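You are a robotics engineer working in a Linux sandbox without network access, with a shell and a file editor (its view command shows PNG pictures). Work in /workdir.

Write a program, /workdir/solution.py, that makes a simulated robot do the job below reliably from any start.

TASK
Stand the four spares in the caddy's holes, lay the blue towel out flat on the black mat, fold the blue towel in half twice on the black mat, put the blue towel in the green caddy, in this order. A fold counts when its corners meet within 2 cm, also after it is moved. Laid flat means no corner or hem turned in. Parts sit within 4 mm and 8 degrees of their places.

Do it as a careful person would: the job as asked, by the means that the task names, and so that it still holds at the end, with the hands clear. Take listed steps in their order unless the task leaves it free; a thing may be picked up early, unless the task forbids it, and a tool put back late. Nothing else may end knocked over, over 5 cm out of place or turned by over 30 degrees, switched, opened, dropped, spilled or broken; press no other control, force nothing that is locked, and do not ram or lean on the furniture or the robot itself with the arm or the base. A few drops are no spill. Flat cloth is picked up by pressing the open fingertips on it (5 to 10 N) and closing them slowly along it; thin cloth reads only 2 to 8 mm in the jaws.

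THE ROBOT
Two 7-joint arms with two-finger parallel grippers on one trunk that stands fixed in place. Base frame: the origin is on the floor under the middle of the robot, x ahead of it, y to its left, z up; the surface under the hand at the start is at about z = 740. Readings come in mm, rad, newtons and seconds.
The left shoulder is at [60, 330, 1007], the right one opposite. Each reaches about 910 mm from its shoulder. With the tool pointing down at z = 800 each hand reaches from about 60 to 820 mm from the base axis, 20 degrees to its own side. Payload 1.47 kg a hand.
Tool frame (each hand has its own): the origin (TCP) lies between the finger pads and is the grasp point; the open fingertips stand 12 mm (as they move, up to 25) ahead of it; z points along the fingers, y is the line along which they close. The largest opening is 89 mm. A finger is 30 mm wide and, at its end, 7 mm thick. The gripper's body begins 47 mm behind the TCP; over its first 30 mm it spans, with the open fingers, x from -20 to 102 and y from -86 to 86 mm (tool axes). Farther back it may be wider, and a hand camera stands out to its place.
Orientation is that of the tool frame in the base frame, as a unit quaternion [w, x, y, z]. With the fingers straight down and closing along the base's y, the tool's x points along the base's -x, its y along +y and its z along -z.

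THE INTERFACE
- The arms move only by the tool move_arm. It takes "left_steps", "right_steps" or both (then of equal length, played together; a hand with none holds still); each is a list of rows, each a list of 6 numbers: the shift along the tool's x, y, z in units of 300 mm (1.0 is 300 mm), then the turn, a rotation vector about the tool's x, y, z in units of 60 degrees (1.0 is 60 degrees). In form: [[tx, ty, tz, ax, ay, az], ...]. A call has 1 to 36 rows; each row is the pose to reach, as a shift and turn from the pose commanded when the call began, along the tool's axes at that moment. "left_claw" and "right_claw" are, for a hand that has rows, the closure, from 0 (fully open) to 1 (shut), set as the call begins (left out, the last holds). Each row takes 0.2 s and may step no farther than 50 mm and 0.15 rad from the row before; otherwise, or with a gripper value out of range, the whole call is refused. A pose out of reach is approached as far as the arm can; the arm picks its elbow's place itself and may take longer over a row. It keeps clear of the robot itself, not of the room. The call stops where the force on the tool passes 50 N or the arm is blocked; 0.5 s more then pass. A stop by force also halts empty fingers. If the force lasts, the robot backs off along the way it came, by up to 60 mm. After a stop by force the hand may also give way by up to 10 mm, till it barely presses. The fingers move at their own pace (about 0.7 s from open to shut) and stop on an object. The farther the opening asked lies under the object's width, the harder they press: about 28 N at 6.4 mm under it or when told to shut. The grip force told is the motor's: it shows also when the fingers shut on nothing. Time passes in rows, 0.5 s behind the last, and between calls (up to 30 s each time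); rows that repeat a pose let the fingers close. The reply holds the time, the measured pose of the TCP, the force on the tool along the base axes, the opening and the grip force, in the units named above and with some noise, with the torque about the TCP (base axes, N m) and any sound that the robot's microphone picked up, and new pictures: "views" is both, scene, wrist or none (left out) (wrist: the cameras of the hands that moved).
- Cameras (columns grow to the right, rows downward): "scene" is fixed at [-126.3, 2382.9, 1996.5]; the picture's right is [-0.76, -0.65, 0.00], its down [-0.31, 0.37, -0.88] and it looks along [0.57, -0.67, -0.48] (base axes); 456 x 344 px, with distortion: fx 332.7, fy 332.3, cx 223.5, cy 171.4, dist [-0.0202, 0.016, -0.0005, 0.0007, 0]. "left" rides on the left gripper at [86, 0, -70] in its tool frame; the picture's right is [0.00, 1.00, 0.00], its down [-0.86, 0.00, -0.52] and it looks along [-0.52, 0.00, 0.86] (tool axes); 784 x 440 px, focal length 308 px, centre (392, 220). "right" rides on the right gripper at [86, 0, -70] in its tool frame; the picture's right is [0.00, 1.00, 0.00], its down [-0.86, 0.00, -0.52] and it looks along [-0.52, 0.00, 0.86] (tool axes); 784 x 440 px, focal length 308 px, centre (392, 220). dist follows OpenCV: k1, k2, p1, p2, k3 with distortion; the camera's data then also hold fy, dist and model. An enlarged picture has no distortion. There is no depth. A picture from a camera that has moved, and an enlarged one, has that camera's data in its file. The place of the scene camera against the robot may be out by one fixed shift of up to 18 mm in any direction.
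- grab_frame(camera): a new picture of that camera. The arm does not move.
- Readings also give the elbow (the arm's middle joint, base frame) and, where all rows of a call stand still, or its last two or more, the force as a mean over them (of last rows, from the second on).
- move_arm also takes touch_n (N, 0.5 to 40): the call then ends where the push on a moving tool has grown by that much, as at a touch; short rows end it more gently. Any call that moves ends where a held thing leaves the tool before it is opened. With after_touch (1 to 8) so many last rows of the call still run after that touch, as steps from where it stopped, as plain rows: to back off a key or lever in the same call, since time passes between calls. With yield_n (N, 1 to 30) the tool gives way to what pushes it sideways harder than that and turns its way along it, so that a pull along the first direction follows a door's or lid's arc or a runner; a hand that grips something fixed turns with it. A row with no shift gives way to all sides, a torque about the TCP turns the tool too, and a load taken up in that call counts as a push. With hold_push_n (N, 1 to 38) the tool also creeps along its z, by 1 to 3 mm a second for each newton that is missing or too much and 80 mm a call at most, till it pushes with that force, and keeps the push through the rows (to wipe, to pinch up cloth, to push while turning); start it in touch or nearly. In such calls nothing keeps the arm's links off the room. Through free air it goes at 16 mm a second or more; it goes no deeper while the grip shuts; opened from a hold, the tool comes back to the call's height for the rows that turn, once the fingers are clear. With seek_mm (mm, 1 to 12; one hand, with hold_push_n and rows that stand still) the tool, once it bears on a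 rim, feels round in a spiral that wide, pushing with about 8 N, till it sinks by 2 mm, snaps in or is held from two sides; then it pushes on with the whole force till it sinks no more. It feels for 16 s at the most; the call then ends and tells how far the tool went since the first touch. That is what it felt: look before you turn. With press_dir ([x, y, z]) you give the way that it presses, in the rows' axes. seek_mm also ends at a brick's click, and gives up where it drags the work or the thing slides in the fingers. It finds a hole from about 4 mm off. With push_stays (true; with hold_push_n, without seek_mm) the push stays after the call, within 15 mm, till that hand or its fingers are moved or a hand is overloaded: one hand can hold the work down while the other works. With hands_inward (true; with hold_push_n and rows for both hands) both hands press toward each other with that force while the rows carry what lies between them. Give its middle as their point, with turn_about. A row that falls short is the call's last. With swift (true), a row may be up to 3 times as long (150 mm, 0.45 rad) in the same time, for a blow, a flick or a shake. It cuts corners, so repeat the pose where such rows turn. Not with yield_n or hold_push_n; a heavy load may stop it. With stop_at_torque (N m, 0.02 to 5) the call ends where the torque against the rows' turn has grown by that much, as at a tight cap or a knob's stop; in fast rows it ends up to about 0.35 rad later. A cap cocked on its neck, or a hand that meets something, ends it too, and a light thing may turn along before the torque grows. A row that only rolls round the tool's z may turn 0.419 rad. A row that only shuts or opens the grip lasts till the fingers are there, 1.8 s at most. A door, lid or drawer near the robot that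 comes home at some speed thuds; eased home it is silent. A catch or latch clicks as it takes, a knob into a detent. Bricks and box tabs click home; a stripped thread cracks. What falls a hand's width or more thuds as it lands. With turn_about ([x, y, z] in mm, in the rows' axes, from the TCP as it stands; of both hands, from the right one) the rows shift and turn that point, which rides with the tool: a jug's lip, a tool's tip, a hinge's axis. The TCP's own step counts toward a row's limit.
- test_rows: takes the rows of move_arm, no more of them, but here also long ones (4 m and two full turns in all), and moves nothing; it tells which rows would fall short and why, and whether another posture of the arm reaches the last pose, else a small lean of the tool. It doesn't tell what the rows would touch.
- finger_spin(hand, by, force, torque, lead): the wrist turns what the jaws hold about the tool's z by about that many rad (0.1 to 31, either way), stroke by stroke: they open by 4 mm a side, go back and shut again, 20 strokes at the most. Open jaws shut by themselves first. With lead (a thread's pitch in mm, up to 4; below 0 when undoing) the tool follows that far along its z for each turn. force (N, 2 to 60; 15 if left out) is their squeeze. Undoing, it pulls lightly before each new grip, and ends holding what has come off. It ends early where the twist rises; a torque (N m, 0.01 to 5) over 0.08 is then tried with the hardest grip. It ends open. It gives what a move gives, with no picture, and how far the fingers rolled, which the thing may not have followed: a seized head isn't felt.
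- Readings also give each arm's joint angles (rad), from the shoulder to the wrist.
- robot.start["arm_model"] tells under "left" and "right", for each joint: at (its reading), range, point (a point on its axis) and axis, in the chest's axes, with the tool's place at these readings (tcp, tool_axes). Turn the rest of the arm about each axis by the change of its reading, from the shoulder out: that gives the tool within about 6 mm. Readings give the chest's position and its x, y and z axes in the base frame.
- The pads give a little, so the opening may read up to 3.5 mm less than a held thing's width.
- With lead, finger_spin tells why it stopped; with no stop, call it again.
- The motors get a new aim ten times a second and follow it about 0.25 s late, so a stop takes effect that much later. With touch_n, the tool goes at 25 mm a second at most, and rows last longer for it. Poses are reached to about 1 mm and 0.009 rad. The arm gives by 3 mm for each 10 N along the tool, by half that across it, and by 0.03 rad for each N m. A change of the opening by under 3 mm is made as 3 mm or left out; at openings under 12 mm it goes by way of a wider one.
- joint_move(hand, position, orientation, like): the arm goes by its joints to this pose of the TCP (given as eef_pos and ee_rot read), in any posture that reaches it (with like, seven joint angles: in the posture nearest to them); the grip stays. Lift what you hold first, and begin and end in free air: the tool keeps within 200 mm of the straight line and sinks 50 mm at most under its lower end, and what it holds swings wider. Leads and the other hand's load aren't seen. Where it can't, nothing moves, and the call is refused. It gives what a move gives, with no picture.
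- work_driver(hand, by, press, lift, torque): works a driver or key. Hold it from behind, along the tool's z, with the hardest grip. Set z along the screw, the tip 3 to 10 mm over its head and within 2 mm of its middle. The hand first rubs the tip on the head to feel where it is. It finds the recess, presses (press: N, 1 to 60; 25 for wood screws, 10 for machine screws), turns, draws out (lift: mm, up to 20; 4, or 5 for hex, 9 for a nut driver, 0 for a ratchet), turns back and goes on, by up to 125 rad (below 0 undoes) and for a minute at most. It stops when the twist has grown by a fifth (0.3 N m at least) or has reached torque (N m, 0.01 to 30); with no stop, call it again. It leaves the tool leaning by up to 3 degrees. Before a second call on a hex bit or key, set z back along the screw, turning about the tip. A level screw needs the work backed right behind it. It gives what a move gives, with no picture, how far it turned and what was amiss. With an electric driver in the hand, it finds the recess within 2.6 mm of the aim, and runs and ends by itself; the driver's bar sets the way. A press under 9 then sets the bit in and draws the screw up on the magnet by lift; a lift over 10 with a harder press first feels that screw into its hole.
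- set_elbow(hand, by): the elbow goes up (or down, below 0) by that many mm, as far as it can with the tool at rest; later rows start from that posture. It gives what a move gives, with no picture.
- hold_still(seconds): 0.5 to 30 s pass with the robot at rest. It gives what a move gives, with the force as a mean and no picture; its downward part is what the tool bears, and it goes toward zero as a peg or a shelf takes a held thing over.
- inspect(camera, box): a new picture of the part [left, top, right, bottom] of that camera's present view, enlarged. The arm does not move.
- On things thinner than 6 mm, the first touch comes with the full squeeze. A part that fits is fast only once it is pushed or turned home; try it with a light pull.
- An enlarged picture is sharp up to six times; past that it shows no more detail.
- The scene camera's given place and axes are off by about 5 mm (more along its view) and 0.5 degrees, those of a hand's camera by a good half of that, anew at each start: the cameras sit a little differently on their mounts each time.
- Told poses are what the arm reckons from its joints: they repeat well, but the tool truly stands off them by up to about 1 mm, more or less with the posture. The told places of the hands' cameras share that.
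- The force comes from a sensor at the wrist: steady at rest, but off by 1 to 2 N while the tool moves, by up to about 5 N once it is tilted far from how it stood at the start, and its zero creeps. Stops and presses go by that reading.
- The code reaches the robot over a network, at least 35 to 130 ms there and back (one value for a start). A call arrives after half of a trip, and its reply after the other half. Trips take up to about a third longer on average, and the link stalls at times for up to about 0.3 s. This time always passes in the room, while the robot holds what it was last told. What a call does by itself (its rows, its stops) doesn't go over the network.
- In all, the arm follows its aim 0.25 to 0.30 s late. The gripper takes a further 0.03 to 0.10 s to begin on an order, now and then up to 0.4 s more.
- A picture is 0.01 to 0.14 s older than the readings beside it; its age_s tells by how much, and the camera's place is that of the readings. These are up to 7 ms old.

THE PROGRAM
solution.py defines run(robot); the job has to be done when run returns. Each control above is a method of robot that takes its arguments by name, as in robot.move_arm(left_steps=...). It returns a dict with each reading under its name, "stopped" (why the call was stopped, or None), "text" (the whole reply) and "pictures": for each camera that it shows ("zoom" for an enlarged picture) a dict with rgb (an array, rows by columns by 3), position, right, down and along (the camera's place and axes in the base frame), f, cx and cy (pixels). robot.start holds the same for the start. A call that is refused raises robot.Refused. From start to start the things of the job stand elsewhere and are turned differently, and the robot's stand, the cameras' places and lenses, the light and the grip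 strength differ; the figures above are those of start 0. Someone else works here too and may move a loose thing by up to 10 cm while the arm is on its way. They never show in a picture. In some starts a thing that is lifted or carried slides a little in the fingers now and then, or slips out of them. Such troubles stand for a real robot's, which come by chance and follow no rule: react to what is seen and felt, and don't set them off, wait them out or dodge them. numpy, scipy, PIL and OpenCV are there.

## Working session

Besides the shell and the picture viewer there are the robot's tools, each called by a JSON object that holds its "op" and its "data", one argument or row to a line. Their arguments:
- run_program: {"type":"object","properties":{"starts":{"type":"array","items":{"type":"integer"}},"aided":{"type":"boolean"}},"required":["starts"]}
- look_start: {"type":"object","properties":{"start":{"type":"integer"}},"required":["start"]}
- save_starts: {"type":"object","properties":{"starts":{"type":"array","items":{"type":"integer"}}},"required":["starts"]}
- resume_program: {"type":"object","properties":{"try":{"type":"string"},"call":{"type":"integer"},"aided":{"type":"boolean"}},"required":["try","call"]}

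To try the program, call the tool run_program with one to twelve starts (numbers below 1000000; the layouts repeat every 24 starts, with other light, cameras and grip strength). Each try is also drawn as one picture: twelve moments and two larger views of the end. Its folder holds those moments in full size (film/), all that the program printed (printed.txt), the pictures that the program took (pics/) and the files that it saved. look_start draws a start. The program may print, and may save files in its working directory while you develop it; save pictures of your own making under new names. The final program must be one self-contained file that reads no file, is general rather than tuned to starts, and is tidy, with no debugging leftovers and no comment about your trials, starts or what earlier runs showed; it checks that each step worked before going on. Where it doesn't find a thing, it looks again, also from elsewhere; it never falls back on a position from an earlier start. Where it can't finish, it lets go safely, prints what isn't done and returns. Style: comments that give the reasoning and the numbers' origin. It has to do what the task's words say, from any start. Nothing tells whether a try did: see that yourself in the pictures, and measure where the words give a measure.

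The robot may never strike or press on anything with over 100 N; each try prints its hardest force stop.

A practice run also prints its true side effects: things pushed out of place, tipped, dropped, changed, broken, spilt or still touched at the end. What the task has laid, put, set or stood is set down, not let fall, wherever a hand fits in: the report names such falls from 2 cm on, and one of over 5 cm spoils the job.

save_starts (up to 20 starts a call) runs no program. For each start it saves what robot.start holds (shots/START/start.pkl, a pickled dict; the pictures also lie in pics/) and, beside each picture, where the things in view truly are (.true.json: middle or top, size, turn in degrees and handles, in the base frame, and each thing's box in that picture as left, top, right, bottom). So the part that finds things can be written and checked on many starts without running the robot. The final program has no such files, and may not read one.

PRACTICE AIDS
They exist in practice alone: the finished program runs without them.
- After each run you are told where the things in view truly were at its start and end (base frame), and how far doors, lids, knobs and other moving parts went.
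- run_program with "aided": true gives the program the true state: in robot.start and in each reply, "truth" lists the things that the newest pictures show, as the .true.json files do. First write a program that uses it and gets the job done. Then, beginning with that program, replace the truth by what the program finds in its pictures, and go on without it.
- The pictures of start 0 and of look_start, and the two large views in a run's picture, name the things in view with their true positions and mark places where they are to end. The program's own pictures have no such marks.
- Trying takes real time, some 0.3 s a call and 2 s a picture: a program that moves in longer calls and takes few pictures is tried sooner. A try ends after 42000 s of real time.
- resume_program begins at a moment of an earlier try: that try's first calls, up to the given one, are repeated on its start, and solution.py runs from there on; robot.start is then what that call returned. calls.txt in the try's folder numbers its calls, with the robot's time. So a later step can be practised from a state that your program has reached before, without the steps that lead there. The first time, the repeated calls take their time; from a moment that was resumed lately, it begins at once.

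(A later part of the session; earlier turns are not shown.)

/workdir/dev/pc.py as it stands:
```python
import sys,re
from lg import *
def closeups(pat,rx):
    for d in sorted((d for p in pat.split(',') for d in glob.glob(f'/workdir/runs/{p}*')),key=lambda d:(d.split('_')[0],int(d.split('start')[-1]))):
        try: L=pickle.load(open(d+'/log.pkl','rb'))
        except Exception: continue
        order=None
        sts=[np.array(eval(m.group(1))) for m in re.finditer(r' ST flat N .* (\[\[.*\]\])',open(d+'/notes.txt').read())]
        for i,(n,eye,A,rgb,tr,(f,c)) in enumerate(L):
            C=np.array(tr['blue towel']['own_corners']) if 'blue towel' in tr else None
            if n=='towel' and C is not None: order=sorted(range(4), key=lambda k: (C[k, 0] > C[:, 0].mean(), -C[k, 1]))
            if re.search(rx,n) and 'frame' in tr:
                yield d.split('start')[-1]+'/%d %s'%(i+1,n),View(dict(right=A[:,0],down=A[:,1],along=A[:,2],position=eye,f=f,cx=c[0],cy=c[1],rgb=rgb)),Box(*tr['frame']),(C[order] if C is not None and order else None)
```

```bash
cd /workdir/src && cat b_find.py; cat ../dev/s2.py ../dev/zs.py ../dev/p3.py ../dev/seq.py
```

```text
# ---------------------------------------------------------------------------------- finding things

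# rings: (radius, height) of the coloured part of the body. plain: from where to where it is white or steel.
# hole: its width in the caddy's block. grip: how far above its foot a spare is taken, near its top so
# that the fingers clear the block.
Spare = namedtuple('Spare', 'name colour width height rings plain hole grip')
TUBE = Spare('tube spanner', None, 22, 70, ((11, 0), (11, 70)), (0, 70), 23.3, 60)
POT = Spare('grease pot', 'blue', 41, 54, ((20, 14), (21.5, 54)), (0, 14), 41.3, 48)
CARTON = Spare('plug carton', 'yellow', 24, 75, ((17, 0), (17, 75)), (0, 0), 25.5, 63)
PHIAL = Spare('oil phial', 'orange', 32, 84, ((16, 0), (16, 61), (11, 67)), (30, 57), 33.4, 59)
# The narrow gaps between the holes suit this order best.
SPARES = (TUBE, POT, CARTON, PHIAL)

# foot: the middle of the bottom face. heading: of a side if it stands, of its top if it lies.
# misfit: how far (mm) the outline seen is from the one expected.
Place = namedtuple('Place', 'foot heading lying misfit')
Caddy = namedtuple('Caddy', 'box block holes')   # the box heads toward the block's end
Bench = namedtuple('Bench', 'mat edge')          # edge: the x of the table's near edge


def find_mat(view):
    """The mat is the large patch darker than the table (0.6 times as bright) and without colour."""
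    grid = np.stack(np.meshgrid(np.arange(400., 1000, 2), np.arange(-500., 400, 2), [MAT]), -1)[:, :, 0]
    pixels = view.pixels(grid)
    grey, saturation = sample(view.grey, pixels), sample(view.saturation, pixels)
    plain = view.inside(pixels) & (saturation < 0.2)
    ahead = plain & (pixels[..., 1] < 250)         # the fingers begin below this row
    limit = cv2.threshold(grey[ahead].clip(0, 255).astype(np.uint8), 0, 255, cv2.THRESH_OTSU)[0]
    level = np.median(grey[ahead & (grey < limit)])
    found = patches(opened(plain & (grey < 1.28 * level) & (grey > 0.72 * level), 15), 150 ** 2)
    if found:
        mat = Box.around((found[0] - .5) * 2 + grid[0, 0, :2])
        if area_of(found[0]) * 4 > 0.7 * mat.length * mat.width:
            return mat


def find_edge(view, mat):
    """The table's near edge is the change of colour before the mat that runs along the mat's whole width."""
    points = np.array([[mat.point(-mat.length / 2 - before, left, TABLE) for left in np.arange(-0.5, 0.5, 0.01) * mat.width]
                       for before in range(10, 80)])
    colours = np.array([sample(np.log(view.rgb[..., channel] + 10), view.pixels(points)) for channel in range(3)])
    change = np.median(gaussian_filter1d(colours, 1.5, axis=1, order=1), 2)
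    return points[np.linalg.norm(change, axis=0).argmax(), :, 0].mean()


def white_balance(view, area):
    """The gains that make an area grey on the whole."""
    grid = [area.point(ahead * area.length, left * area.width)
            for ahead in np.linspace(-0.2, 0.4, 20) for left in np.linspace(-0.4, 0.4, 30)]
    pixels = view.pixels(grid)
    columns, rows = pixels[view.inside(pixels)].astype(int).T
    colour = np.median(view.rgb[rows, columns], 0)
    return colour.mean() / colour


def find_caddy(view):
    """The green tray, and the wooden block across one end of it."""
    green = opened(view.mask('green'), 2)
    found = patches(cv2.dilate(green, np.ones((3, 3))), 2000)
    if not found or not view.inside(found[0]).all():
        return None
    box = Box.around(view.on_level(found[0], CADDY_RIM))
    if box.width > box.length:
        box = Box.around(view.on_level(found[0], CADDY_RIM), box.heading + 90)
    rows, columns = np.nonzero(opened(view.mask('wood') & (view.saturation < COLOURS['orange'][2])))
    wood = view.on_level(np.c_[columns, rows] + .5, BLOCK_TOP)
    wood = wood[box.holds(wood)]
    if len(wood) < 200:
        return None
    if np.median(box.local(wood)[:, 0]) < 0:
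        box = box._replace(heading=wrap(box.heading + 180))
    # The block takes up the last 60 mm of the tray.
    return Caddy(box, Box(box.point(box.length / 2 - 32), box.heading, 60, box.width), {})


def outline_of(spare, width, heading, count=32):
    """Points along the outline of a spare's cross-section, or of its hole."""
    ring = circle(width / 2, count)
    if spare is CARTON:
        ring = (ring * (width / 2) / np.abs(ring).max(1, keepdims=True)) @ turn(UP, -heading)[:2, :2]
    return np.c_[ring, np.zeros(count)]


def contrast(view, image, centres, outer, inner):
    """How much higher the image is on the outer outline than on the inner, all the way round.

    It is the mean of the two weakest of eight sectors, so a mere arc of an edge does not count.
    """
    step = sample(image, view.pixels(centres[:, None] + outer)) - sample(image, view.pixels(centres[:, None] + inner))
    return np.sort(step.reshape(len(centres), 8, -1).mean(2), 1)[:, :2].mean(1)


def best_spot(score, box, z, step=1.5):
    """Where in the box the score is highest: first on a grid, then to a fifth of a millimetre."""
    def grid(reach_ahead, reach_left, step):
        ahead, left = np.meshgrid(np.arange(-reach_ahead, reach_ahead, step), np.arange(-reach_left, reach_left, step))
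        return np.c_[ahead.ravel(), left.ravel(), 0 * left.ravel()] @ turn(UP, -box.heading)

    spots = box.point(z=z) + grid(box.length / 2, box.width / 2, step)
    spots = spots[score(spots).argmax()] + grid(3, 3, 0.2)
    scores = score(spots)
    return spots[scores >= scores.max() - 0.1 * abs(scores.max())].mean(0), scores.max()


def find_hole(view, caddy, spare):
    """The middle of the spare's hole: the spot with wood all round an outline of its size."""
    wood = np.log(view.rgb[..., 0] + 10)          # the block's top is redder and lighter than any hole
    outer, inner = (outline_of(spare, spare.hole + more, caddy.box.heading) for more in (3, -3))
    hole, score = best_spot(lambda spots: contrast(view, wood, spots, outer, inner), caddy.block, BLOCK_TOP)
    DBG['hole'] = score  #DBG
    return hole if score > 0.25 else None


def middle_of(spare, place):
    return place.foot + spare.height / 2 * (toward(place.heading) if place.lying else UP)


def fit_standing(view, spare, pixels):
    """The place where the standing spare's outline matches that of these pixels best.

    Convex outlines are compared by how far they reach in each of 24 directions.
    """
    ways = circle(1, 24)
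    section = circle(1, 4, 45) if spare is CARTON else circle(1, 24)
    body = np.vstack([np.c_[radius * section, np.full(len(section), z)] for radius, z in spare.rings])
    reach = (pixels @ ways.T).max(0) + 0.5
    rough = view.on_level((pixels.min(0) + pixels.max(0)) / 2, MAT + 25)
    scale = (view.eye[2] - MAT - 25) / view.focal

    def misfit(values):
        return scale * ((view.pixels(at_height(values, MAT) + body @ turn(UP, -values[2])) @ ways.T).max(0) - reach)

    fit = min((least_squares(misfit, [*rough[:2], heading], loss='soft_l1', max_nfev=25) for heading in (0, 45)),
              key=lambda fit: fit.cost)
    return Place(at_height(fit.x, MAT), fit.x[2], False, float(np.sqrt(np.mean(fit.fun ** 2))))


def find_lying(view, spare, area):
    """A lying spare is a bar lighter than what is round it, with its colour and its plain part in their order."""
    reach = np.arange(-50, 51, 2.)
    grid = np.array([[area.point(ahead, left, MAT + spare.width / 2) for left in np.arange(-50, area.width + 51, 2) - area.width / 2]
                     for ahead in np.arange(-50, area.length + 51, 2) - area.length / 2])
    pixels = view.pixels(grid)
    light = sample(np.log(view.value + 10), pixels)
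    if spare is TUBE:                                 # no colour at all may be near, as the carton can glare white
        colour = cv2.dilate(sample(np.float32(view.saturation > 0.35), pixels), np.ones((7, 7)))
    else:
        colour = sample(np.float32(view.mask(spare.colour)), pixels)
    length, best = spare.rings[-1][1], (-np.inf,)
    for heading in range(0, 180 if spare in (TUBE, CARTON) else 360, 4):
        along, across = (np.stack(np.meshgrid(reach, reach, indexing='ij'), -1) @ turn(UP, heading)[:2, :2]).transpose(2, 0, 1)
        outside = np.maximum(np.abs(along) - length / 2, np.abs(across) - spare.width / 2)
        bar, rim = outside < 0, np.abs(outside - 3) < 3
        order = np.where((spare.plain[0] < along + length / 2) & (along + length / 2 < spare.plain[1]), -1, 1)
        score = (cv2.filter2D(light, -1, bar / bar.sum() - rim / rim.sum())
                 + cv2.filter2D(colour, -1, order * bar / bar.sum()))[25:-25, 25:-25]
        spot = np.unravel_index(score.argmax(), score.shape)
        best = max(best, (score[spot], heading + area.heading, spot))
    score, heading, spot = best
    DBG['lying'] = score  #DBG
    return Place(grid[25:, 25:][spot] - length / 2 * toward(heading), heading, True, 0.) if score > 0.62 else None


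def find_tube(view, area):
    """A standing tube shows as a bright ring round a dark bore."""
    light = np.log(view.grey + 10)
    ring, bore, beside = (outline_of(TUBE, width, 0, 16) for width in (20, 13, 27))

    def score(spots):
        return np.minimum(contrast(view, light, spots, ring, bore), contrast(view, light, spots, ring, beside) + 0.3)

    top, strength = best_spot(score, area, MAT + TUBE.height, 2)
    DBG['tube'] = strength  #DBG
    return Place(at_height(top, MAT), 0., False, 0.) if strength > 0.35 else None


def find_standing(view, spare, area):
    """The place within the area where the spare's colour looks most like it standing, or None."""
    if spare is TUBE:
        return find_tube(view, area)
    # Glare bleaches parts of a top, and the label parts the phial's colour in two; both lie within 18 mm of colour.
    mask = opened(view.mask(spare.colour), 2)
    size = int(36 * view.focal / (view.eye[2] - MAT - 30)) | 1
    near = cv2.dilate(mask, cv2.getStructuringElement(cv2.MORPH_ELLIPSE, (size, size)))
    if spare is not PHIAL:
        mask |= opened(near & (view.value > 215) & (view.saturation < 0.45), 5)
    count, labels = cv2.connectedComponents(near if spare is PHIAL else cv2.dilate(mask, np.ones((5, 5))))
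    places = []
    for label in range(1, count):
        rows, columns = np.nonzero(mask & (labels == label))
        pixels = np.c_[columns, rows] + .5
        size = len(pixels) * ((view.eye[2] - MAT - 30) / view.focal) ** 2
        if 150 < size < 9000 and area.holds(view.on_level(pixels.mean(0), MAT + 30)):
            places.append(fit_standing(view, spare, pixels))
    return min(places, key=lambda place: place.misfit, default=None)


def find_below(view, spare, area):
    """A spare's place from straight above, where only a standing one fits its outline to within 2 mm."""
    place = find_standing(view, spare, area)
    lies = place.misfit > 2 if place else spare is TUBE
    return find_lying(view, spare, area) if lies else place
import glob,re,sys,numpy as np
def f(v): return '('+','.join('%d'%round(x) for x in v)+')'
def runs(pat): return sorted((d for p in pat.split(',') for d in glob.glob('../runs/%s*'%p)),key=lambda d:(d.split('_')[0],int(d.split('start')[-1])))
if __name__=='__main__':
 for d in runs(sys.argv[1]):
    out=[];two=False
    for l in open(d+'/notes.txt'):
        m=re.search(r'#(\d+) ST (.*) N .* (\[\[.*\]\])',l)
        if 'SETBACK' in l and out and two==(sys.argv[2]=='2'): out.append('!!'+l.split('SETBACK')[1][:40].strip())
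        if not m: continue
        t,c=m.group(2),np.array(eval(m.group(3)))+.5
        if 'pile' in t: two=True
        if t=='flat': two=False; first=True; continue
        if two!=(sys.argv[2]=='2'): continue
        if t.startswith('pressed'): out.append('>'+f(np.array(t[9:-1].split(),float))); continue
        if t in('slid','stroked','ironing'): continue
        if t=='ironed': out.append('IRON'); continue
        if not two:
            if t.startswith('tips'):
                p=np.array(eval(t.split(' ',2)[2])); e=p[0]-c[2]
                out.append(('#%s B%s '%(m.group(1),f(c[3]-[700,0,743])) if first else '')+'F%s'%f(c[2]-c[3])+('e'+f(e) if np.linalg.norm(e)>4 else '')); first=False
            if t.startswith('hems'):
                p=eval(t[5:]); out.append('N%s B2%s h%s'%(f(c[0]-c[1]),f(c[1]-[480,0,740]),f(p)))
        else:
            s=''.join(f(c[k]-c[3]) for k in (2,0,1))
            if t.startswith('tips'):
                p=np.array(eval(t.split(' ',2)[2])); e=p[0]-c[1]; out.append(t.split()[1]+s+('e'+f(e) if np.linalg.norm(e)>4 else ''))
            else: out.append(t+s+(' #%s B%s'%(m.group(1),f(c[3])) if t=='laid' else ''))
    if out: print(d.split('start')[-1],' | '.join(out))
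import sys,re
from lg import *
# zs.py RUNS regex cols size [slice] [gain]: kept pictures, raw, contrast-stretched, with true corners
ims=[];S=int(sys.argv[4])
for d in sorted((d for p in sys.argv[1].split(',') for d in glob.glob(f'/workdir/runs/{p}*')),key=lambda d:(d.split('_')[0],int(d.split('start')[-1]))):
    try: L=pickle.load(open(d+'/log.pkl','rb'))
    except Exception: continue
    ps=[(i,l) for i,l in enumerate(L) if re.search(sys.argv[2],l[0])]
    if len(sys.argv)>5: ps=eval('ps[%s]'%sys.argv[5])
    for i,(n,eye,A,rgb,tr,(f,c)) in ps:
        v=View(dict(right=A[:,0],down=A[:,1],along=A[:,2],position=eye,f=f,cx=c[0],cy=c[1],rgb=rgb)); k=S/max(rgb.shape[:2])
        im=np.zeros((S*9//16,S,3),np.uint8); r=cv2.resize(rgb[...,::-1],None,fx=k,fy=k,interpolation=cv2.INTER_AREA); im[:r.shape[0],:r.shape[1]]=r[:len(im),:S]
        if 'blue towel' in tr:
          for j,q in enumerate(tr['blue towel']['own_corners']): cv2.circle(im,tuple(map(int,np.clip(k*v.pixels(q),-99,9999))),2,(0,0,255),1)
        cv2.putText(im,'%s/%d %s %s'%(d.split('start')[-1],i+1,n,rgb.shape[1]),(5,14),0,0.45,(0,255,255)); ims.append(im)
print(len(ims)); sheet(ims,int(sys.argv[3]))
from pc import *
ims=[];E=[]
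for n,v,fr,C in list(closeups(sys.argv[1],sys.argv[2])):
    k=2 if 'far' in n else 1; lev=MAT+(6 if k==2 else 10); fr=fr._replace(centre=at_height(fr.centre,lev))
    c,rim=tips_in(v,fr)
    T=v.on_level(v.pixels(C),lev); t=T[k]; e=fr.local(c)-fr.local(t); E.append(e)
    er=[np.linalg.norm(T-r,axis=1).min() for r in rim]
    o=np.ascontiguousarray((v.rgb[...,::-1]*0.7+DBG['lines'][...,None]*120).clip(0,255).astype(np.uint8))
    for p in v.pixels(rim) if rim else []: cv2.circle(o,tuple(map(int,p)),8,(0,255,0),1)
    cv2.circle(o,tuple(map(int,v.pixels(c))),6,(0,255,255),1); cv2.circle(o,tuple(map(int,v.pixels(t))),3,(0,0,255),-1)
    cv2.putText(o,n,(90,140),0,0.7,(0,255,255))
    if max([np.linalg.norm(e)]+er)>float(sys.argv[3]) or not rim: ims+=[cv2.resize(o[:,72:712],None,fx=.75,fy=.75,interpolation=cv2.INTER_AREA)]; print(n,e,np.array(er))
print(len(E),np.median(E,0))
if ims: sheet(ims[:20],4)
import glob,re,sys
for d in sorted(glob.glob('../runs/%s*'%sys.argv[1])):
    out=[];line=''
    for l in open(d+'/notes.txt'):
        w=l.split()[2:]
        if not w: continue
        if w[0]=='area': out.append(' %d'%float(w[1])); line='T'
        elif w[0]=='line': line=('W' if w[1]=='True' else 'h' if w[1]=='False' else 'p')+'%d'%float(w[2])
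        elif w[0]=='pinch' and line: out.append(line); line=''
        elif w[0]=='lay': out.append('L')
        elif w[0]=='SETBACK' and out: out.append('!')
        elif w[0]=='GAP' and w[1] in('fold1','fold2','in'): out.append(' [%s %d/%d]'%(w[1],float(w[2]),float(w[3])))
    print(d.split('start')[-1],''.join(out))
```

```bash
cd /workdir/src && cat c_spares.py
```

```text
# ---------------------------------------------------------------------------------- the bench

# From 430 mm up a camera takes in 600 by 1100 mm; its fingers hide only what is nearer than x = 540.
LOOKOUT = {hand: np.array([600., 200. * SIDE[hand], MAT + 430]) for hand in HANDS}
# Other viewpoints, as offsets from the first.
ELSEWHERE = np.array([[0, 0, 0], [70, 0, -40], [-40, 90, -20], [50, 170, -50], [40, -110, -30]], float)


def park(rig, hand):
    """Draws a hand back toward its shoulder, out of the other's way."""
    rig.move({hand: (np.array([450., 330. * SIDE[hand] - 60 * (hand == 'right') * SIDE[hand], 1120.]), tool(0, LOOK_DOWN))})


def look_from(rig, hand, eye, axes=tool(0, LOOK_DOWN), jaws=None):
    rig.move({hand: looking(eye, axes)}, jaws, rest=1)
    return rig.view(hand)


def search(rig, finder, what):
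    """Applies a finder to the right camera's view of the bench, from one place after another."""
    for offset in ELSEWHERE:
        found = finder(look_from(rig, 'right', LOOKOUT['right'] + offset, jaws=WIDE))
        if found is not None:
            return found
    raise Setback(f'{what} is not to be seen')


def set_up(rig):
    """Brings both cameras over the bench, calibrates them and returns the bench."""
    for hand in HANDS:
        rig.posture(hand, looking(LOOKOUT[hand]))
    views = {hand: rig.view(hand) for hand in HANDS}
    for hand in HANDS:
        rig.calibrate(hand, [View(rig.robot.start['pictures'][hand]), views[hand]])
    park(rig, 'left')
    # The bench as a whole is grey enough to find the mat by; the mat then gives the exact balance.
    rig.gains['right'] = white_balance(views['right'], around(LOOKOUT['right'] + [90, 150, 0], 400))
    mat = search(rig, find_mat, 'the mat')
    rig.gains = {hand: white_balance(views[hand], mat) for hand in HANDS}
    note('SETUP', repr(dict(mat=[mat.centre.round(1).tolist(), *np.round(mat[1:], 1).tolist()], shift={h: v.round(2).tolist() for h, v in rig.shift.items()}, gains={h: v.round(3).tolist() for h, v in rig.gains.items()})))  #DBG
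    return Bench(mat, find_edge(rig.view('right'), mat))


# ---------------------------------------------------------------------------------- the spares

LEAN = 25                     # with this lean the arm reaches the block, and the camera sees the hole
CLEAR = MAT + 135             # at this height of the TCP the fingers pass over every standing spare
PROBES = ((0, 0), (-1.2, 0.5), (1.2, 0.5), (0, 1.2), (-1.2, -0.7), (1.2, -0.7), (-2.4, 0), (2.4, 0), (0, -1.2), (0, 0))
ROOM = 14                     # the jaws open this much wider than a spare to go down round it


def clearance(point, axes, opening, others):
    """The least gap between the gripper and other spares, given as {spare: place}."""
    # A finger is 8 mm thick at its tip and its links stand out more and more toward the body.
    shell = [(x, side * (opening / 2 + out), z) for side in (1, -1) for x in (-15, 0, 15)
             for z, out in ((20, 0), (20, 8), (0, 9), (-12, 14), (-25, 24), (-40, 40))]
    shell += [(x, y, z) for x in (-20, 20, 60, 102) for y in range(-60, 61, 30) for z in (-47, -77)]
    shell = point + np.array(shell) @ axes.T
    gap = 50.
    for spare, place in others.items():
        way = toward(place.heading) if place.lying else UP
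        along = (shell - place.foot) @ way
        beside = np.linalg.norm(shell - place.foot - along[:, None] * way, axis=1) - spare.rings[-1][0] - 3 * (spare is PHIAL)
        gap = min(gap, np.maximum(beside, np.maximum(along - spare.height, -along)).min())
    return gap


def grasp_of(spare, place, heading):
    """The spare is held by the ends of the pads, 14 mm ahead of the TCP."""
    axes = tool(heading, LEAN)
    return place.foot + spare.grip * UP - 14 * axes[:, 2], axes


def best_heading(rig, spare, place, others):
    """The heading that leaves the fingers most room, else the easiest, and that room."""
    easy = bearing('right', place.foot) / 2
    if spare is CARTON:
        headings = [wrap(place.heading, 90) + quarter for quarter in (-90, 0, 90)]
    else:
        headings = range(-40, 81, 10)
    rooms = {heading: clearance(*grasp_of(spare, place, heading), spare.width + ROOM, others)
             for heading in headings
             if -50 <= heading <= 85 and rig.reaches('right', grasp_of(spare, place, heading))}
    if not rooms:
        return easy, -50.
    heading = max(rooms, key=lambda heading: min(rooms[heading], 12) - 0.05 * abs(heading - easy))
    return heading, rooms[heading]


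def look_down_on(rig, spare, place, others):
    """A spare's place from close above it; it may have been moved or have fallen over."""
    for _ in range(3):
        middle = at_height(middle_of(spare, place), CLEAR + 100)
        view = look_from(rig, 'right', middle, tool(best_heading(rig, spare, place, others)[0], LEAN), spare.width + ROOM)
        place = find_below(view, spare, around(middle, 110))
        if place is None:
            raise Setback(f'the {spare.name} is no longer where it was')
        if distance(middle_of(spare, place)[:2], middle[:2]) < 8:
            break
    return place


def holds(rig, spare):
    return -1.8 < rig.opening('right') - spare.width < 3


def check_held(rig, spare):
    if not holds(rig, spare):
        raise Setback(f'the {spare.name} is not in the jaws')


def go_round(rig, spare, pose):
    """Lowers the open fingers on either side of a spare, gently, in case it has been moved."""
    rig.move({'right': pose}, step=5, touch_n=4)
    if rig.stopped:
        raise Setback(f'a finger met something beside the {spare.name}')


def close_on(rig, spare, point):
    """Closes the jaws; returns where the given point of the spare then is in the tool's frame."""
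    # 3 mm under the width holds firmly and spares the carton.
    rig.grip('right', spare.width - 3)
    check_held(rig, spare)
    held = rig.axes('right').T @ (point - rig.position('right'))
    return held * [1, 0, 1]                        # the jaws have centred it


def pick(rig, spare, place, others):
    """Grips a standing spare; returns where its foot is in the tool's frame."""
    point, axes = grasp_of(spare, place, best_heading(rig, spare, place, others)[0])
    rig.move({'right': (at_height(point, CLEAR), axes)})
    go_round(rig, spare, (point, axes))
    view = rig.view('right')
    seen = find_standing(view, spare, around(place.foot, 30))
    note('between', spare.name, seen and (seen.foot - place.foot, seen.misfit))  #DBG
    if seen is None or distance(seen.foot, place.foot) > 6:
        keep(view, 'not between', [place.foot], true=False)  #DBG
        raise Setback(f'the {spare.name} is not between the fingers')
    return close_on(rig, spare, place.foot)


def lower_to_touch(rig, depth, step=4):
    rig.move({'right': (rig.position('right') - depth * UP, None)}, step=step, touch_n=3)


def insert(rig, spare, held, caddy):
    """Carries the held spare to its hole and lets it down to the caddy's floor; returns the hole."""
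    # The carton has to be square to its hole. The tube's is next to the wall, which the wrist
    # keeps off by leaning toward it.
    axes = tool(caddy.box.heading - 20 * (spare is TUBE), LEAN)

    def over(point, z):
        return at_height(point, z) - axes @ held, axes

    def foot():
        return rig.position('right') + rig.axes('right') @ held

    high = MAT + PHIAL.height + 10
    front = -55 * toward(caddy.box.heading)
    hole = caddy.holes[spare]
    rig.rise('right', high - foot()[2])
    rig.move({'right': [over(hole + front, high), over(hole + front, BLOCK_TOP + 25)]}, rest=2)
    check_held(rig, spare)
    hole = find_hole(rig.view('right'), Caddy(caddy.box, around(hole, 24), None), spare)
    if hole is None:
        raise Setback(f'the hole for the {spare.name} is no longer where it was')
    rig.move({'right': [over(hole, BLOCK_TOP + 25), over(hole, BLOCK_TOP + 12)]}, rest=1)
    # The arm misses a pose by up to 1 mm and half a degree, and the hole is only 0.7 mm wider a side.
    # Rubbed round on the rim, a tall spare tilts in the jaws; so it is lifted between probes.
    for offset in PROBES:
        rig.move({'right': [(rig.position('right') + at_height(point, BLOCK_TOP + 3) - foot(), None)
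                            for point in (foot(), hole[:2] + offset)]}, rest=1)
        lower_to_touch(rig, 10, 1.5)
        note('probe', spare.name, offset, foot() - hole, bool(rig.stopped))  #DBG
        check_held(rig, spare)
        if not rig.stopped:
            lower_to_touch(rig, foot()[2] - CADDY_FLOOR + 1.5)
            break
    note('first touch', spare.name, foot() - hole, rig.opening('right'))  #DBG
    if rig.stopped and foot()[2] > CADDY_FLOOR + 6:
        check_held(rig, spare)
        rig.play({'right': [rig.pose('right')] * 4}, hold_push_n=6, seek_mm=4,
                 press_dir=(rig.axes('right').T @ -UP).tolist())
        note('seek', foot() - hole, str(rig.stopped)[30:100])  #DBG
    check_held(rig, spare)
    # It may have slid in the jaws, so half of the hole's depth is taken as being in.
    if foot()[2] > BLOCK_TOP - 14:
        raise Setback(f'the {spare.name} did not go into its hole')
    return hole


def let_go(rig, spare, room=5):
    """Opens just enough to be free, as the gaps beside a seated spare are 14 mm, and draws off."""
    rig.grip('right', spare.width + room)
    rig.move({'right': (at_height(rig.position('right'), CLEAR + 5), None)}, step=25)


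def put_back(rig, spare, pose):
    """Stands the held spare where it was taken from, so that it can be gripped afresh."""
    high = pose[0][2] + PHIAL.height + 10
    rig.move({'right': [(at_height(rig.position('right'), high), None), (at_height(pose[0], high), pose[1]),
                        raised(pose, 20)]})
    lower_to_touch(rig, 30)
    let_go(rig, spare, ROOM)


def seat(rig, spare, place, others, caddy):
    held = pick(rig, spare, place, others)
    taken = rig.pose('right')
    try:
        hole = insert(rig, spare, held, caddy)
    except Setback:
        if holds(rig, spare):
            put_back(rig, spare, taken)
        raise
    let_go(rig, spare)
    # From straight above only its top shows, and that has to lie over the hole.
    view = look_from(rig, 'right', at_height(hole, CLEAR + 108), tool(caddy.box.heading - 20 * (spare is TUBE), LEAN))
    seen = find_standing(view, spare, around(hole, 36))
    note('seated', spare.name, seen and (seen.foot - hole, seen.misfit))  #DBG
    if seen is None or distance(seen.foot[:2], hole[:2]) > 7:
        keep(view, 'not seated')  #DBG
        raise Setback(f'the {spare.name} does not stand in its hole')


WAIST = 35                    # this far from its foot, any of the spares is near its balance


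def grip_lying(rig, spare, waist, axes, opening):
    """Grips a lying spare with the fingertips 3 mm over the mat; returns the pose."""
    pose = at_height(waist, MAT + 3 + 15 * abs(axes[2, 0])) - finger_length(spare.width) * axes[:, 2], axes
    rig.move({'right': [raised(pose, 110), raised(pose, 45)]}, opening)
    go_round(rig, spare, pose)
    close_on(rig, spare, waist)
    return pose


def line_up(rig, spare, place, spot):
    """Lays a fallen spare on the spot, along the arm's bearing; returns its new place."""
    waist = place.foot + WAIST * toward(place.heading)
    easy = bearing('right', waist)
    axes = reach_down(rig, 'right', waist, easy + wrap(place.heading - easy, 180))
    if axes is None:
        raise Setback(f'the {spare.name} lies out of reach')
    # Where the reach keeps the jaws askew to it, they open wider and turn it as they close.
    askew = wrap(place.heading - heading_of(axes[:, 0]))
    slant = np.radians(min(abs(wrap(askew, 180)), 50))
    point = grip_lying(rig, spare, waist, axes, spare.width / np.cos(slant) + 30 * np.tan(slant) + ROOM)[0]
    swing = turn(UP, bearing('right', spot) - heading_of(axes[:, 0]))
    goal = at_height(spot, waist[2]) + swing @ (point - waist), swing @ axes
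    rig.move({'right': [raised((point, axes), 50), raised(goal, 50), raised(goal, 8)]})
    lower_to_touch(rig, 9)
    check_held(rig, spare)
    let_go(rig, spare, ROOM)
    heading = bearing('right', spot) + 180 * (abs(askew) > 90)
    return Place(at_height(spot, waist[2]) - WAIST * toward(heading), heading, True, 0.)


def stand_up(rig, spare, place):
    """Stands up a spare that lies along the arm's bearing, by a quarter turn of the wrist."""
    waist = place.foot + WAIST * toward(place.heading)
    easy = bearing('right', waist)
    # Leaning back by more than this, the camera would come too near the mat.
    first, last = (-20, 70) if abs(wrap(place.heading - easy)) < 90 else (60, -30)
    rest = outstretched('right', at_height(waist, CLEAR + 20), 10)
    rig.posture('right', rest)
    point, axes = grip_lying(rig, spare, waist, tool(easy, first), spare.width + ROOM)
    upright = tool(easy, last)
    goal = at_height(waist, MAT) - upright @ axes.T @ (place.foot - point), upright
    rig.move({'right': [raised((point, axes), 45), raised(goal, 35), raised(goal, 12)]})
    lower_to_touch(rig, 25)
    check_held(rig, spare)
    let_go(rig, spare, ROOM)
    rig.move({'right': rest})


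def raise_fallen(rig, spare, place, others, mat, feet):
    """Stands a fallen spare up on the near part of the mat, where the hand can lean both ways."""
    # The ends of the tube and the carton look alike, but the foot stays near to where it was.
    middle = middle_of(spare, place)
    if spare in (TUBE, CARTON) and (middle - feet.get(spare, place.foot)) @ toward(place.heading) < 0:
        place = place._replace(foot=2 * middle - place.foot, heading=place.heading + 180)
    spot = max((mat.point(-120, left) for left in (-70, -115, -25)),
               key=lambda spot: min([150] + [distance(spot, middle_of(*other)) for other in others.items()]))
    place = line_up(rig, spare, place, spot)
    feet[spare] = place.foot
    stand_up(rig, spare, place)


def survey_holes(rig):
    """Finds the caddy with the holes that are empty, and the spares that stand in the others."""
    caddy = search(rig, find_caddy, 'the caddy')
    view = look_from(rig, 'right', caddy.block.point(-40, 10, CLEAR + 125))
    holes = {spare: find_hole(view, caddy, spare) for spare in SPARES}
    seated = [spare for spare in SPARES if holes[spare] is None and find_standing(view, spare, caddy.block)]
    return caddy._replace(holes={spare: hole for spare, hole in holes.items() if hole is not None}), seated


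def survey_spares(rig, mat, wanted):
    """Roughly where the wanted spares are. They may have been moved 100 mm, or have fallen off the mat."""
    area = mat._replace(length=mat.length + 40, width=mat.width + 160)
    places = {}

    def finder(view):
        for spare in wanted:
            place = places.get(spare) or find_standing(view, spare, area) or spare is TUBE and find_lying(view, spare, area)
            if place:
                places[spare] = place
        keep(view, 'survey', [middle_of(s, p) for s, p in places.items()], true=False)  #DBG
        return places if len(places) == len(wanted) else None

    try:
        return search(rig, finder, 'a spare')
    except Setback:
        return places


def free_right_hand(rig):
    """Sets down what the right hand holds and rises clear of the spares."""
    if rig.reply['right_grip_force'] > 5 and rig.opening('right') > TUBE.width - 2:
        lower_to_touch(rig, max(rig.position('right')[2] - MAT - 25, 1))
    rig.grip('right', min(rig.opening('right') + 8, WIDE))
    rig.move({'right': (at_height(rig.position('right'), max(CLEAR + 40, rig.position('right')[2])), None)})


def stand_spares(rig, mat):
    """Seats one spare after another; returns the names of those that it could not."""
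    wanted, caddy = list(SPARES), None
    feet, fallen, setbacks = {}, set(), Counter()
    feet = DBG.get('feet', feet)  #DBG
    for _ in range(DBG.get('goes', 24)):
        spare = None
        try:
            if caddy is None:
                caddy, seated = survey_holes(rig)
                wanted = [spare for spare in wanted if spare not in seated]
            if not wanted:
                break
            places = survey_spares(rig, mat, wanted)
            others = {spare: {s: p for s, p in places.items() if s is not spare} for spare in places}
            ready = [spare for spare in wanted if spare in places and spare in caddy.holes]
            if not ready:
                raise Setback('no spare with an empty hole is to be seen')
            # Take the first in order round which the fingers have 4 mm, else the one with most room.
            # The fallen need much room and so come last; one that keeps failing gives way to the others.
            spare = max(ready, key=lambda s: min(best_heading(rig, s, places[s], others[s])[1], 4)
                        - 100 * (s in fallen) - 20 * (setbacks[s] // 2))
            place = look_down_on(rig, spare, places[spare], others[spare])
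            note('place', spare.name, place.foot, place.heading, place.lying, place.misfit, TRUTH.get(spare.name, {}).get('centre'))  #DBG
            if not place.lying:
                feet[spare] = place.foot
                seat(rig, spare, place, others[spare], caddy)
                wanted.remove(spare)
            elif fallen | {spare} >= set(ready) or spare in fallen:
                raise_fallen(rig, spare, place, others[spare], mat, feet)
                fallen.discard(spare)
            else:
                fallen.add(spare)
        except Setback as setback:
            print(f'Trying again: {setback}.')
            note('SETBACK', setback)  #DBG
            caddy = None
            setbacks[spare] += 1
            free_right_hand(rig)
    return [spare.name for spare in wanted]
```

```bash
cd /workdir/dev && python3 s2.py 100 1; echo; python3 s2.py 100 2; python3 seq.py 100; python3 p3.py 100_start60,100_start64 far 8
```

```text
60 #429 B(12,12,2) F(-9,-30,5)e(-22,5,12) | IRON | F(-6,-30,3)e(4,-4,6) | N(-3,-29,5) B2(-18,12,-14) h(-16,12) | >(-3,27) | F(-10,-5,2)e(-29,2,0) | >(42,2) | F(25,-21,1)e(-27,15,2) | N(42,38,16) B2(-22,12,-10) h(-24,22) | >(0,45) | F(28,-9,0)e(-19,12,8) | >(-12,-5) | F(23,-6,1)e(-24,8,0) | N(51,62,14) B2(-22,12,-10) h(1,30) | >(0,28) | F(25,-5,-1) | >(-27,6) | F(26,0,0)e(-54,-26,2) | >(57,23) | F(22,-5,0)e(-11,31,1) | !!the halves would not match
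64 #336 B(-2,8,6) F(5,-28,0)e(0,-16,-2) | N(14,-21,24) B2(-26,0,-26) h(-21,5) | >(-8,25) | F(3,-11,-2) | >(-6,13) | F(-1,1,2) | N(6,3,19) B2(-22,0,-28) h(4,5)
65 #255 B(14,6,2) F(1,-26,5) | N(2,-46,-4) B2(-18,22,-2) h(-23,22) | >(-5,44) | F(-4,6,5) | >(4,-8) | F(-3,3,2) | N(-2,-2,4) B2(-18,22,-6) h(20,22) | !!the side at the edge could not be gripp
66 #224 B(24,4,2) F(-20,-24,8) | N(-13,-59,-10) B2(-10,26,-2) h(-28,28) | >(-3,55) | F(-21,20,0) | >(21,-22) | F(-12,23,4) | N(-15,-5,-4) B2(6,36,2) h(33,36)
67 #282 B(4,14,2) F(2,-32,6) | N(4,-27,7) B2(-26,2,-18) h(-22,6) | >(-5,27) | F(-3,-6,8) | >(3,7) | F(-1,0,6)e(1,1,4) | N(-4,-3,8) B2(-20,4,-22) h(4,6)
68 #283 B(4,12,2) F(5,-30,6) | N(2,-27,5) B2(-20,8,-20) h(-18,11) | >(-8,28) | F(-4,0,11) | N(-6,-3,-1) B2(-14,10,-22) h(9,12)
69 #446 B(6,8,4) F(4,-26,1) | N(-6,-28,13) B2(-14,10,-20) h(-16,12) | >(-8,28) | F(-3,1,7) | N(-12,-4,6) B2(-10,10,-22) h(10,13)
71 #212 B(12,12,2) F(11,-47,0)e(1,-2,4) | N(13,-38,3) B2(-22,16,0) h(-24,17) | >(-15,39) | F(-2,-2,6) | N(-1,0,6) B2(-20,16,-8) h(16,17)

64 pile(1,-1,2)(-10,-8,10)(-6,-9,13) | IRON | pile(2,0,1)(-8,-6,8)(-4,-4,10) | scraped 20 9.3(3,-1,1)(-6,-5,7)(-2,-3,9) | turned(2,2,1)(-11,-8,5)(-15,-6,6) | on rim(0,3,1)(-3,-12,4)(-7,-14,4) | laid(-3,0,2)(-5,-17,8)(-9,-19,9) #422 B(588,-330,748) | caddy(-4,1,2)(-6,-16,9)(-10,-19,10) | >(10,19) | caddy(4,10,-2)(4,-2,6)(2,-3,7) | >(3,12) | caddy(6,16,-4)(7,8,7)(5,7,7)
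66 pile(-14,18,4)(-17,21,12)(-141,-37,29)e(124,60,-15) | IRON | pile(-13,16,1)(-14,22,7)(-141,-39,28)e(127,62,-23) | scraped 20 7.1(-12,17,1)(-13,22,7)(-117,-48,32) | turned(-20,-5,1)(-28,-5,7)(-5,-123,37) | on rim(-16,-14,0)(-21,-15,4)(60,-101,59) | laid(-16,-16,3)(-20,-19,10)(63,-111,27) #325 B(576,-340,746) | caddy(-16,-16,2)(-19,-19,9)(66,-132,20)e(-86,114,-13) | >(8,1) | caddy(-16,-16,1)(-15,-18,7)(66,-132,20)e(-82,115,-13)
67 pile(-1,-1,7)(-7,-6,10)(-11,-6,15) | IRON | pile(-2,0,5)(-7,-5,6)(-11,-3,10) | >(10,2) | pile(-1,0,4)(-1,-4,6)(-4,-3,10) | scraped 20 6.4(-1,0,4)(-3,-4,6)(-5,-3,10) | turned(-1,0,5)(-17,-11,4)(-22,-13,9) | on rim(-1,-1,4)(-7,-19,3)(-11,-22,6) | laid(-1,-1,5)(-8,-20,3)(-10,-21,7) #378 B(574,-328,746) | caddy(-1,-1,5)(-8,-19,3)(-10,-21,7) | >(13,21) | caddy(9,13,3)(6,1,5)(5,-1,9) | >(5,9) | caddy(11,14,0)(11,8,12)(10,6,13)e(-3,1,5) | IRON | caddy(10,10,0)(-7,16,23)(-10,14,24)e(-4,-2,2)
68 pile(-4,1,3)(6,-12,9)(-9,-7,10) | >(10,4) | pile(1,2,3)(13,-8,6)(-1,-3,8) | >(7,-5) | pile(6,-1,2)(19,-14,4)(5,-8,7) | >(-5,6) | pile(6,-1,1)(18,-13,6)(-1,-3,7) | scraped 20 10.0(6,-1,1)(18,-13,6)(-1,-3,7) | turned(4,3,2)(13,0,9)(-21,-8,4) | on rim(0,5,2)(8,9,9)(-10,-19,2) | laid(-2,2,3)(6,5,10)(-11,-20,2) #379 B(574,-336,748) | caddy(-2,2,3)(6,5,10)(-12,-20,2) | >(13,20) | caddy(5,13,1)(18,21,7)(1,1,3) | >(6,13) | caddy(6,15,1)(18,21,6)(8,11,12)
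69 pile(-4,3,0)(4,-4,-2)(-6,1,6) | >(7,-5) | pile(-4,3,1)(7,-5,-3)(-2,-1,6) | scraped 20 2.9(-4,3,1)(7,-5,-3)(-6,2,5) | turned(-5,-1,1)(7,2,-2)(-15,-4,3) | on rim(-3,-3,0)(4,6,-1)(-7,-14,3) | laid(-3,-3,0)(5,5,-1)(-7,-16,2) #522 B(566,-346,750) | caddy(-3,-3,0)(5,5,-1)(-8,-15,2) | >(7,12) | caddy(-3,-3,0)(8,8,-3)(-2,-7,3)
71 pile(-1,-2,2)(-4,-5,6)(-5,-5,8) | scraped 20 4.9(-1,-2,2)(-4,-5,3)(-3,-4,5) | turned(1,-1,2)(-16,-12,5)(-20,-10,7) | on rim(2,-1,2)(-3,-19,5)(-7,-19,6) | laid(2,0,1)(-3,-21,6)(-5,-20,8) #278 B(570,-328,746) | caddy(2,0,1)(-3,-21,6)(-6,-20,8) | >(10,20) | caddy(10,12,-1)(7,-2,6)(5,-2,8)
60  24T 25p252 52! 49p329 40p345 47h229 49p300 59h314 77W325 89W347L 104W350 89W355L 104T [fold1 31/31]!
61  24T 34p188 43p302 48h292 84W327 83W317 90W348L 99W346 87h316 90W354L! 75h291 65h313 89W353L! 73h301 63T 25p345 34p423 49h260
62 
63  24T 36p208 40h226 46p280 69h228 66W265 74h239 80W321 82W300 80W315 80p383 52h334 72W292 79T 35h257 47p381 50h305 79W351L
64  23T 29p236! 23p87 34h201 33p269 25p226 19T 37h296 50h333 79W345L 103T [fold1 34/28] [fold1 20/6] [fold2 16/13] [fold2 13/11] [in 23/21] [in 17/17]
65  24T 27p250 42h253 73p358 58h325 88W352L 104T [fold1 46/46] [fold1 4/4]!
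66  24T 31p242 57h306 86W352L 105T [fold1 61/60] [fold1 26/25] [fold2 148/145] [fold2 148/146] [in 148/147] [in 148/147]
67  23T 31h197 65p343 64h294 57p367 54h341 87W355L 104T [fold1 32/32] [fold1 9/5] [fold2 19/12] [fold2 11/5] [in 24/23] [in 31/20]
68  24T 36p253! 26p192 33p314 53h288 89W347L 104T [fold1 31/30] [fold1 11/6] [fold2 17/16] [fold2 23/22] [in 31/30] [in 28/27]
69  24T 31p143 28p319 60W263 72p332 53p341 46p378 56p328 48p372 43p331 83W358L 103W354 87W351L 104T [fold1 31/28] [fold1 14/12] [fold2 13/11] [fold2 14/13] [in 24/23] [in 19/18]
70  24T 30p126! 29p130 30p294 49p321 88W347 93W354L 105W355 89W351L 104h334 90W354L 105W352 90W350L 104h335 89W354L 105T 42p328! 43p355
71  24T 28p248 57h290 85W354L 104T [fold1 48/48] [fold1 6/2] [fold2 10/7] [fold2 10/7] [in 22/21] [in 17/15]
60/24 far 85 [-28.2  -1.1] [0.9]
60/25 far 24 [-22.5   0.3] [0.8]
60/26 far 85 [-24.5  -0.5] [0.7]
60/30 far 85 [-28.6   1.9] [0.7]
60/32 far 85 [-26.7  14.7] [0.8 0.9]
60/33 far 24 [-23.   13.3] [1.  0.5]
60/36 far 85 [-21.6   9.8] [1.3]
60/37 far 24 [-25.4  11.6] [0.6]
60/38 far 85 [-17.1   3. ] [0.7]
60/39 far 24 [-18.6  -1.4] [0.5]
60/43 far 24 [-13.2  -6.4] [1.4]
60/44 far 85 [-52.4 -27.8] [0.8]
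60/45 far 24 [-46.4  14.6] [0.4]
60/46 far 85 [-11.6  30.9] [26.7]
60/47 far 24 [-10.5  30.5] [29.5]
64/18 far 85 [  1.1 -13.9] [0.7 1. ]
24 [-15.2  -0.7]
```

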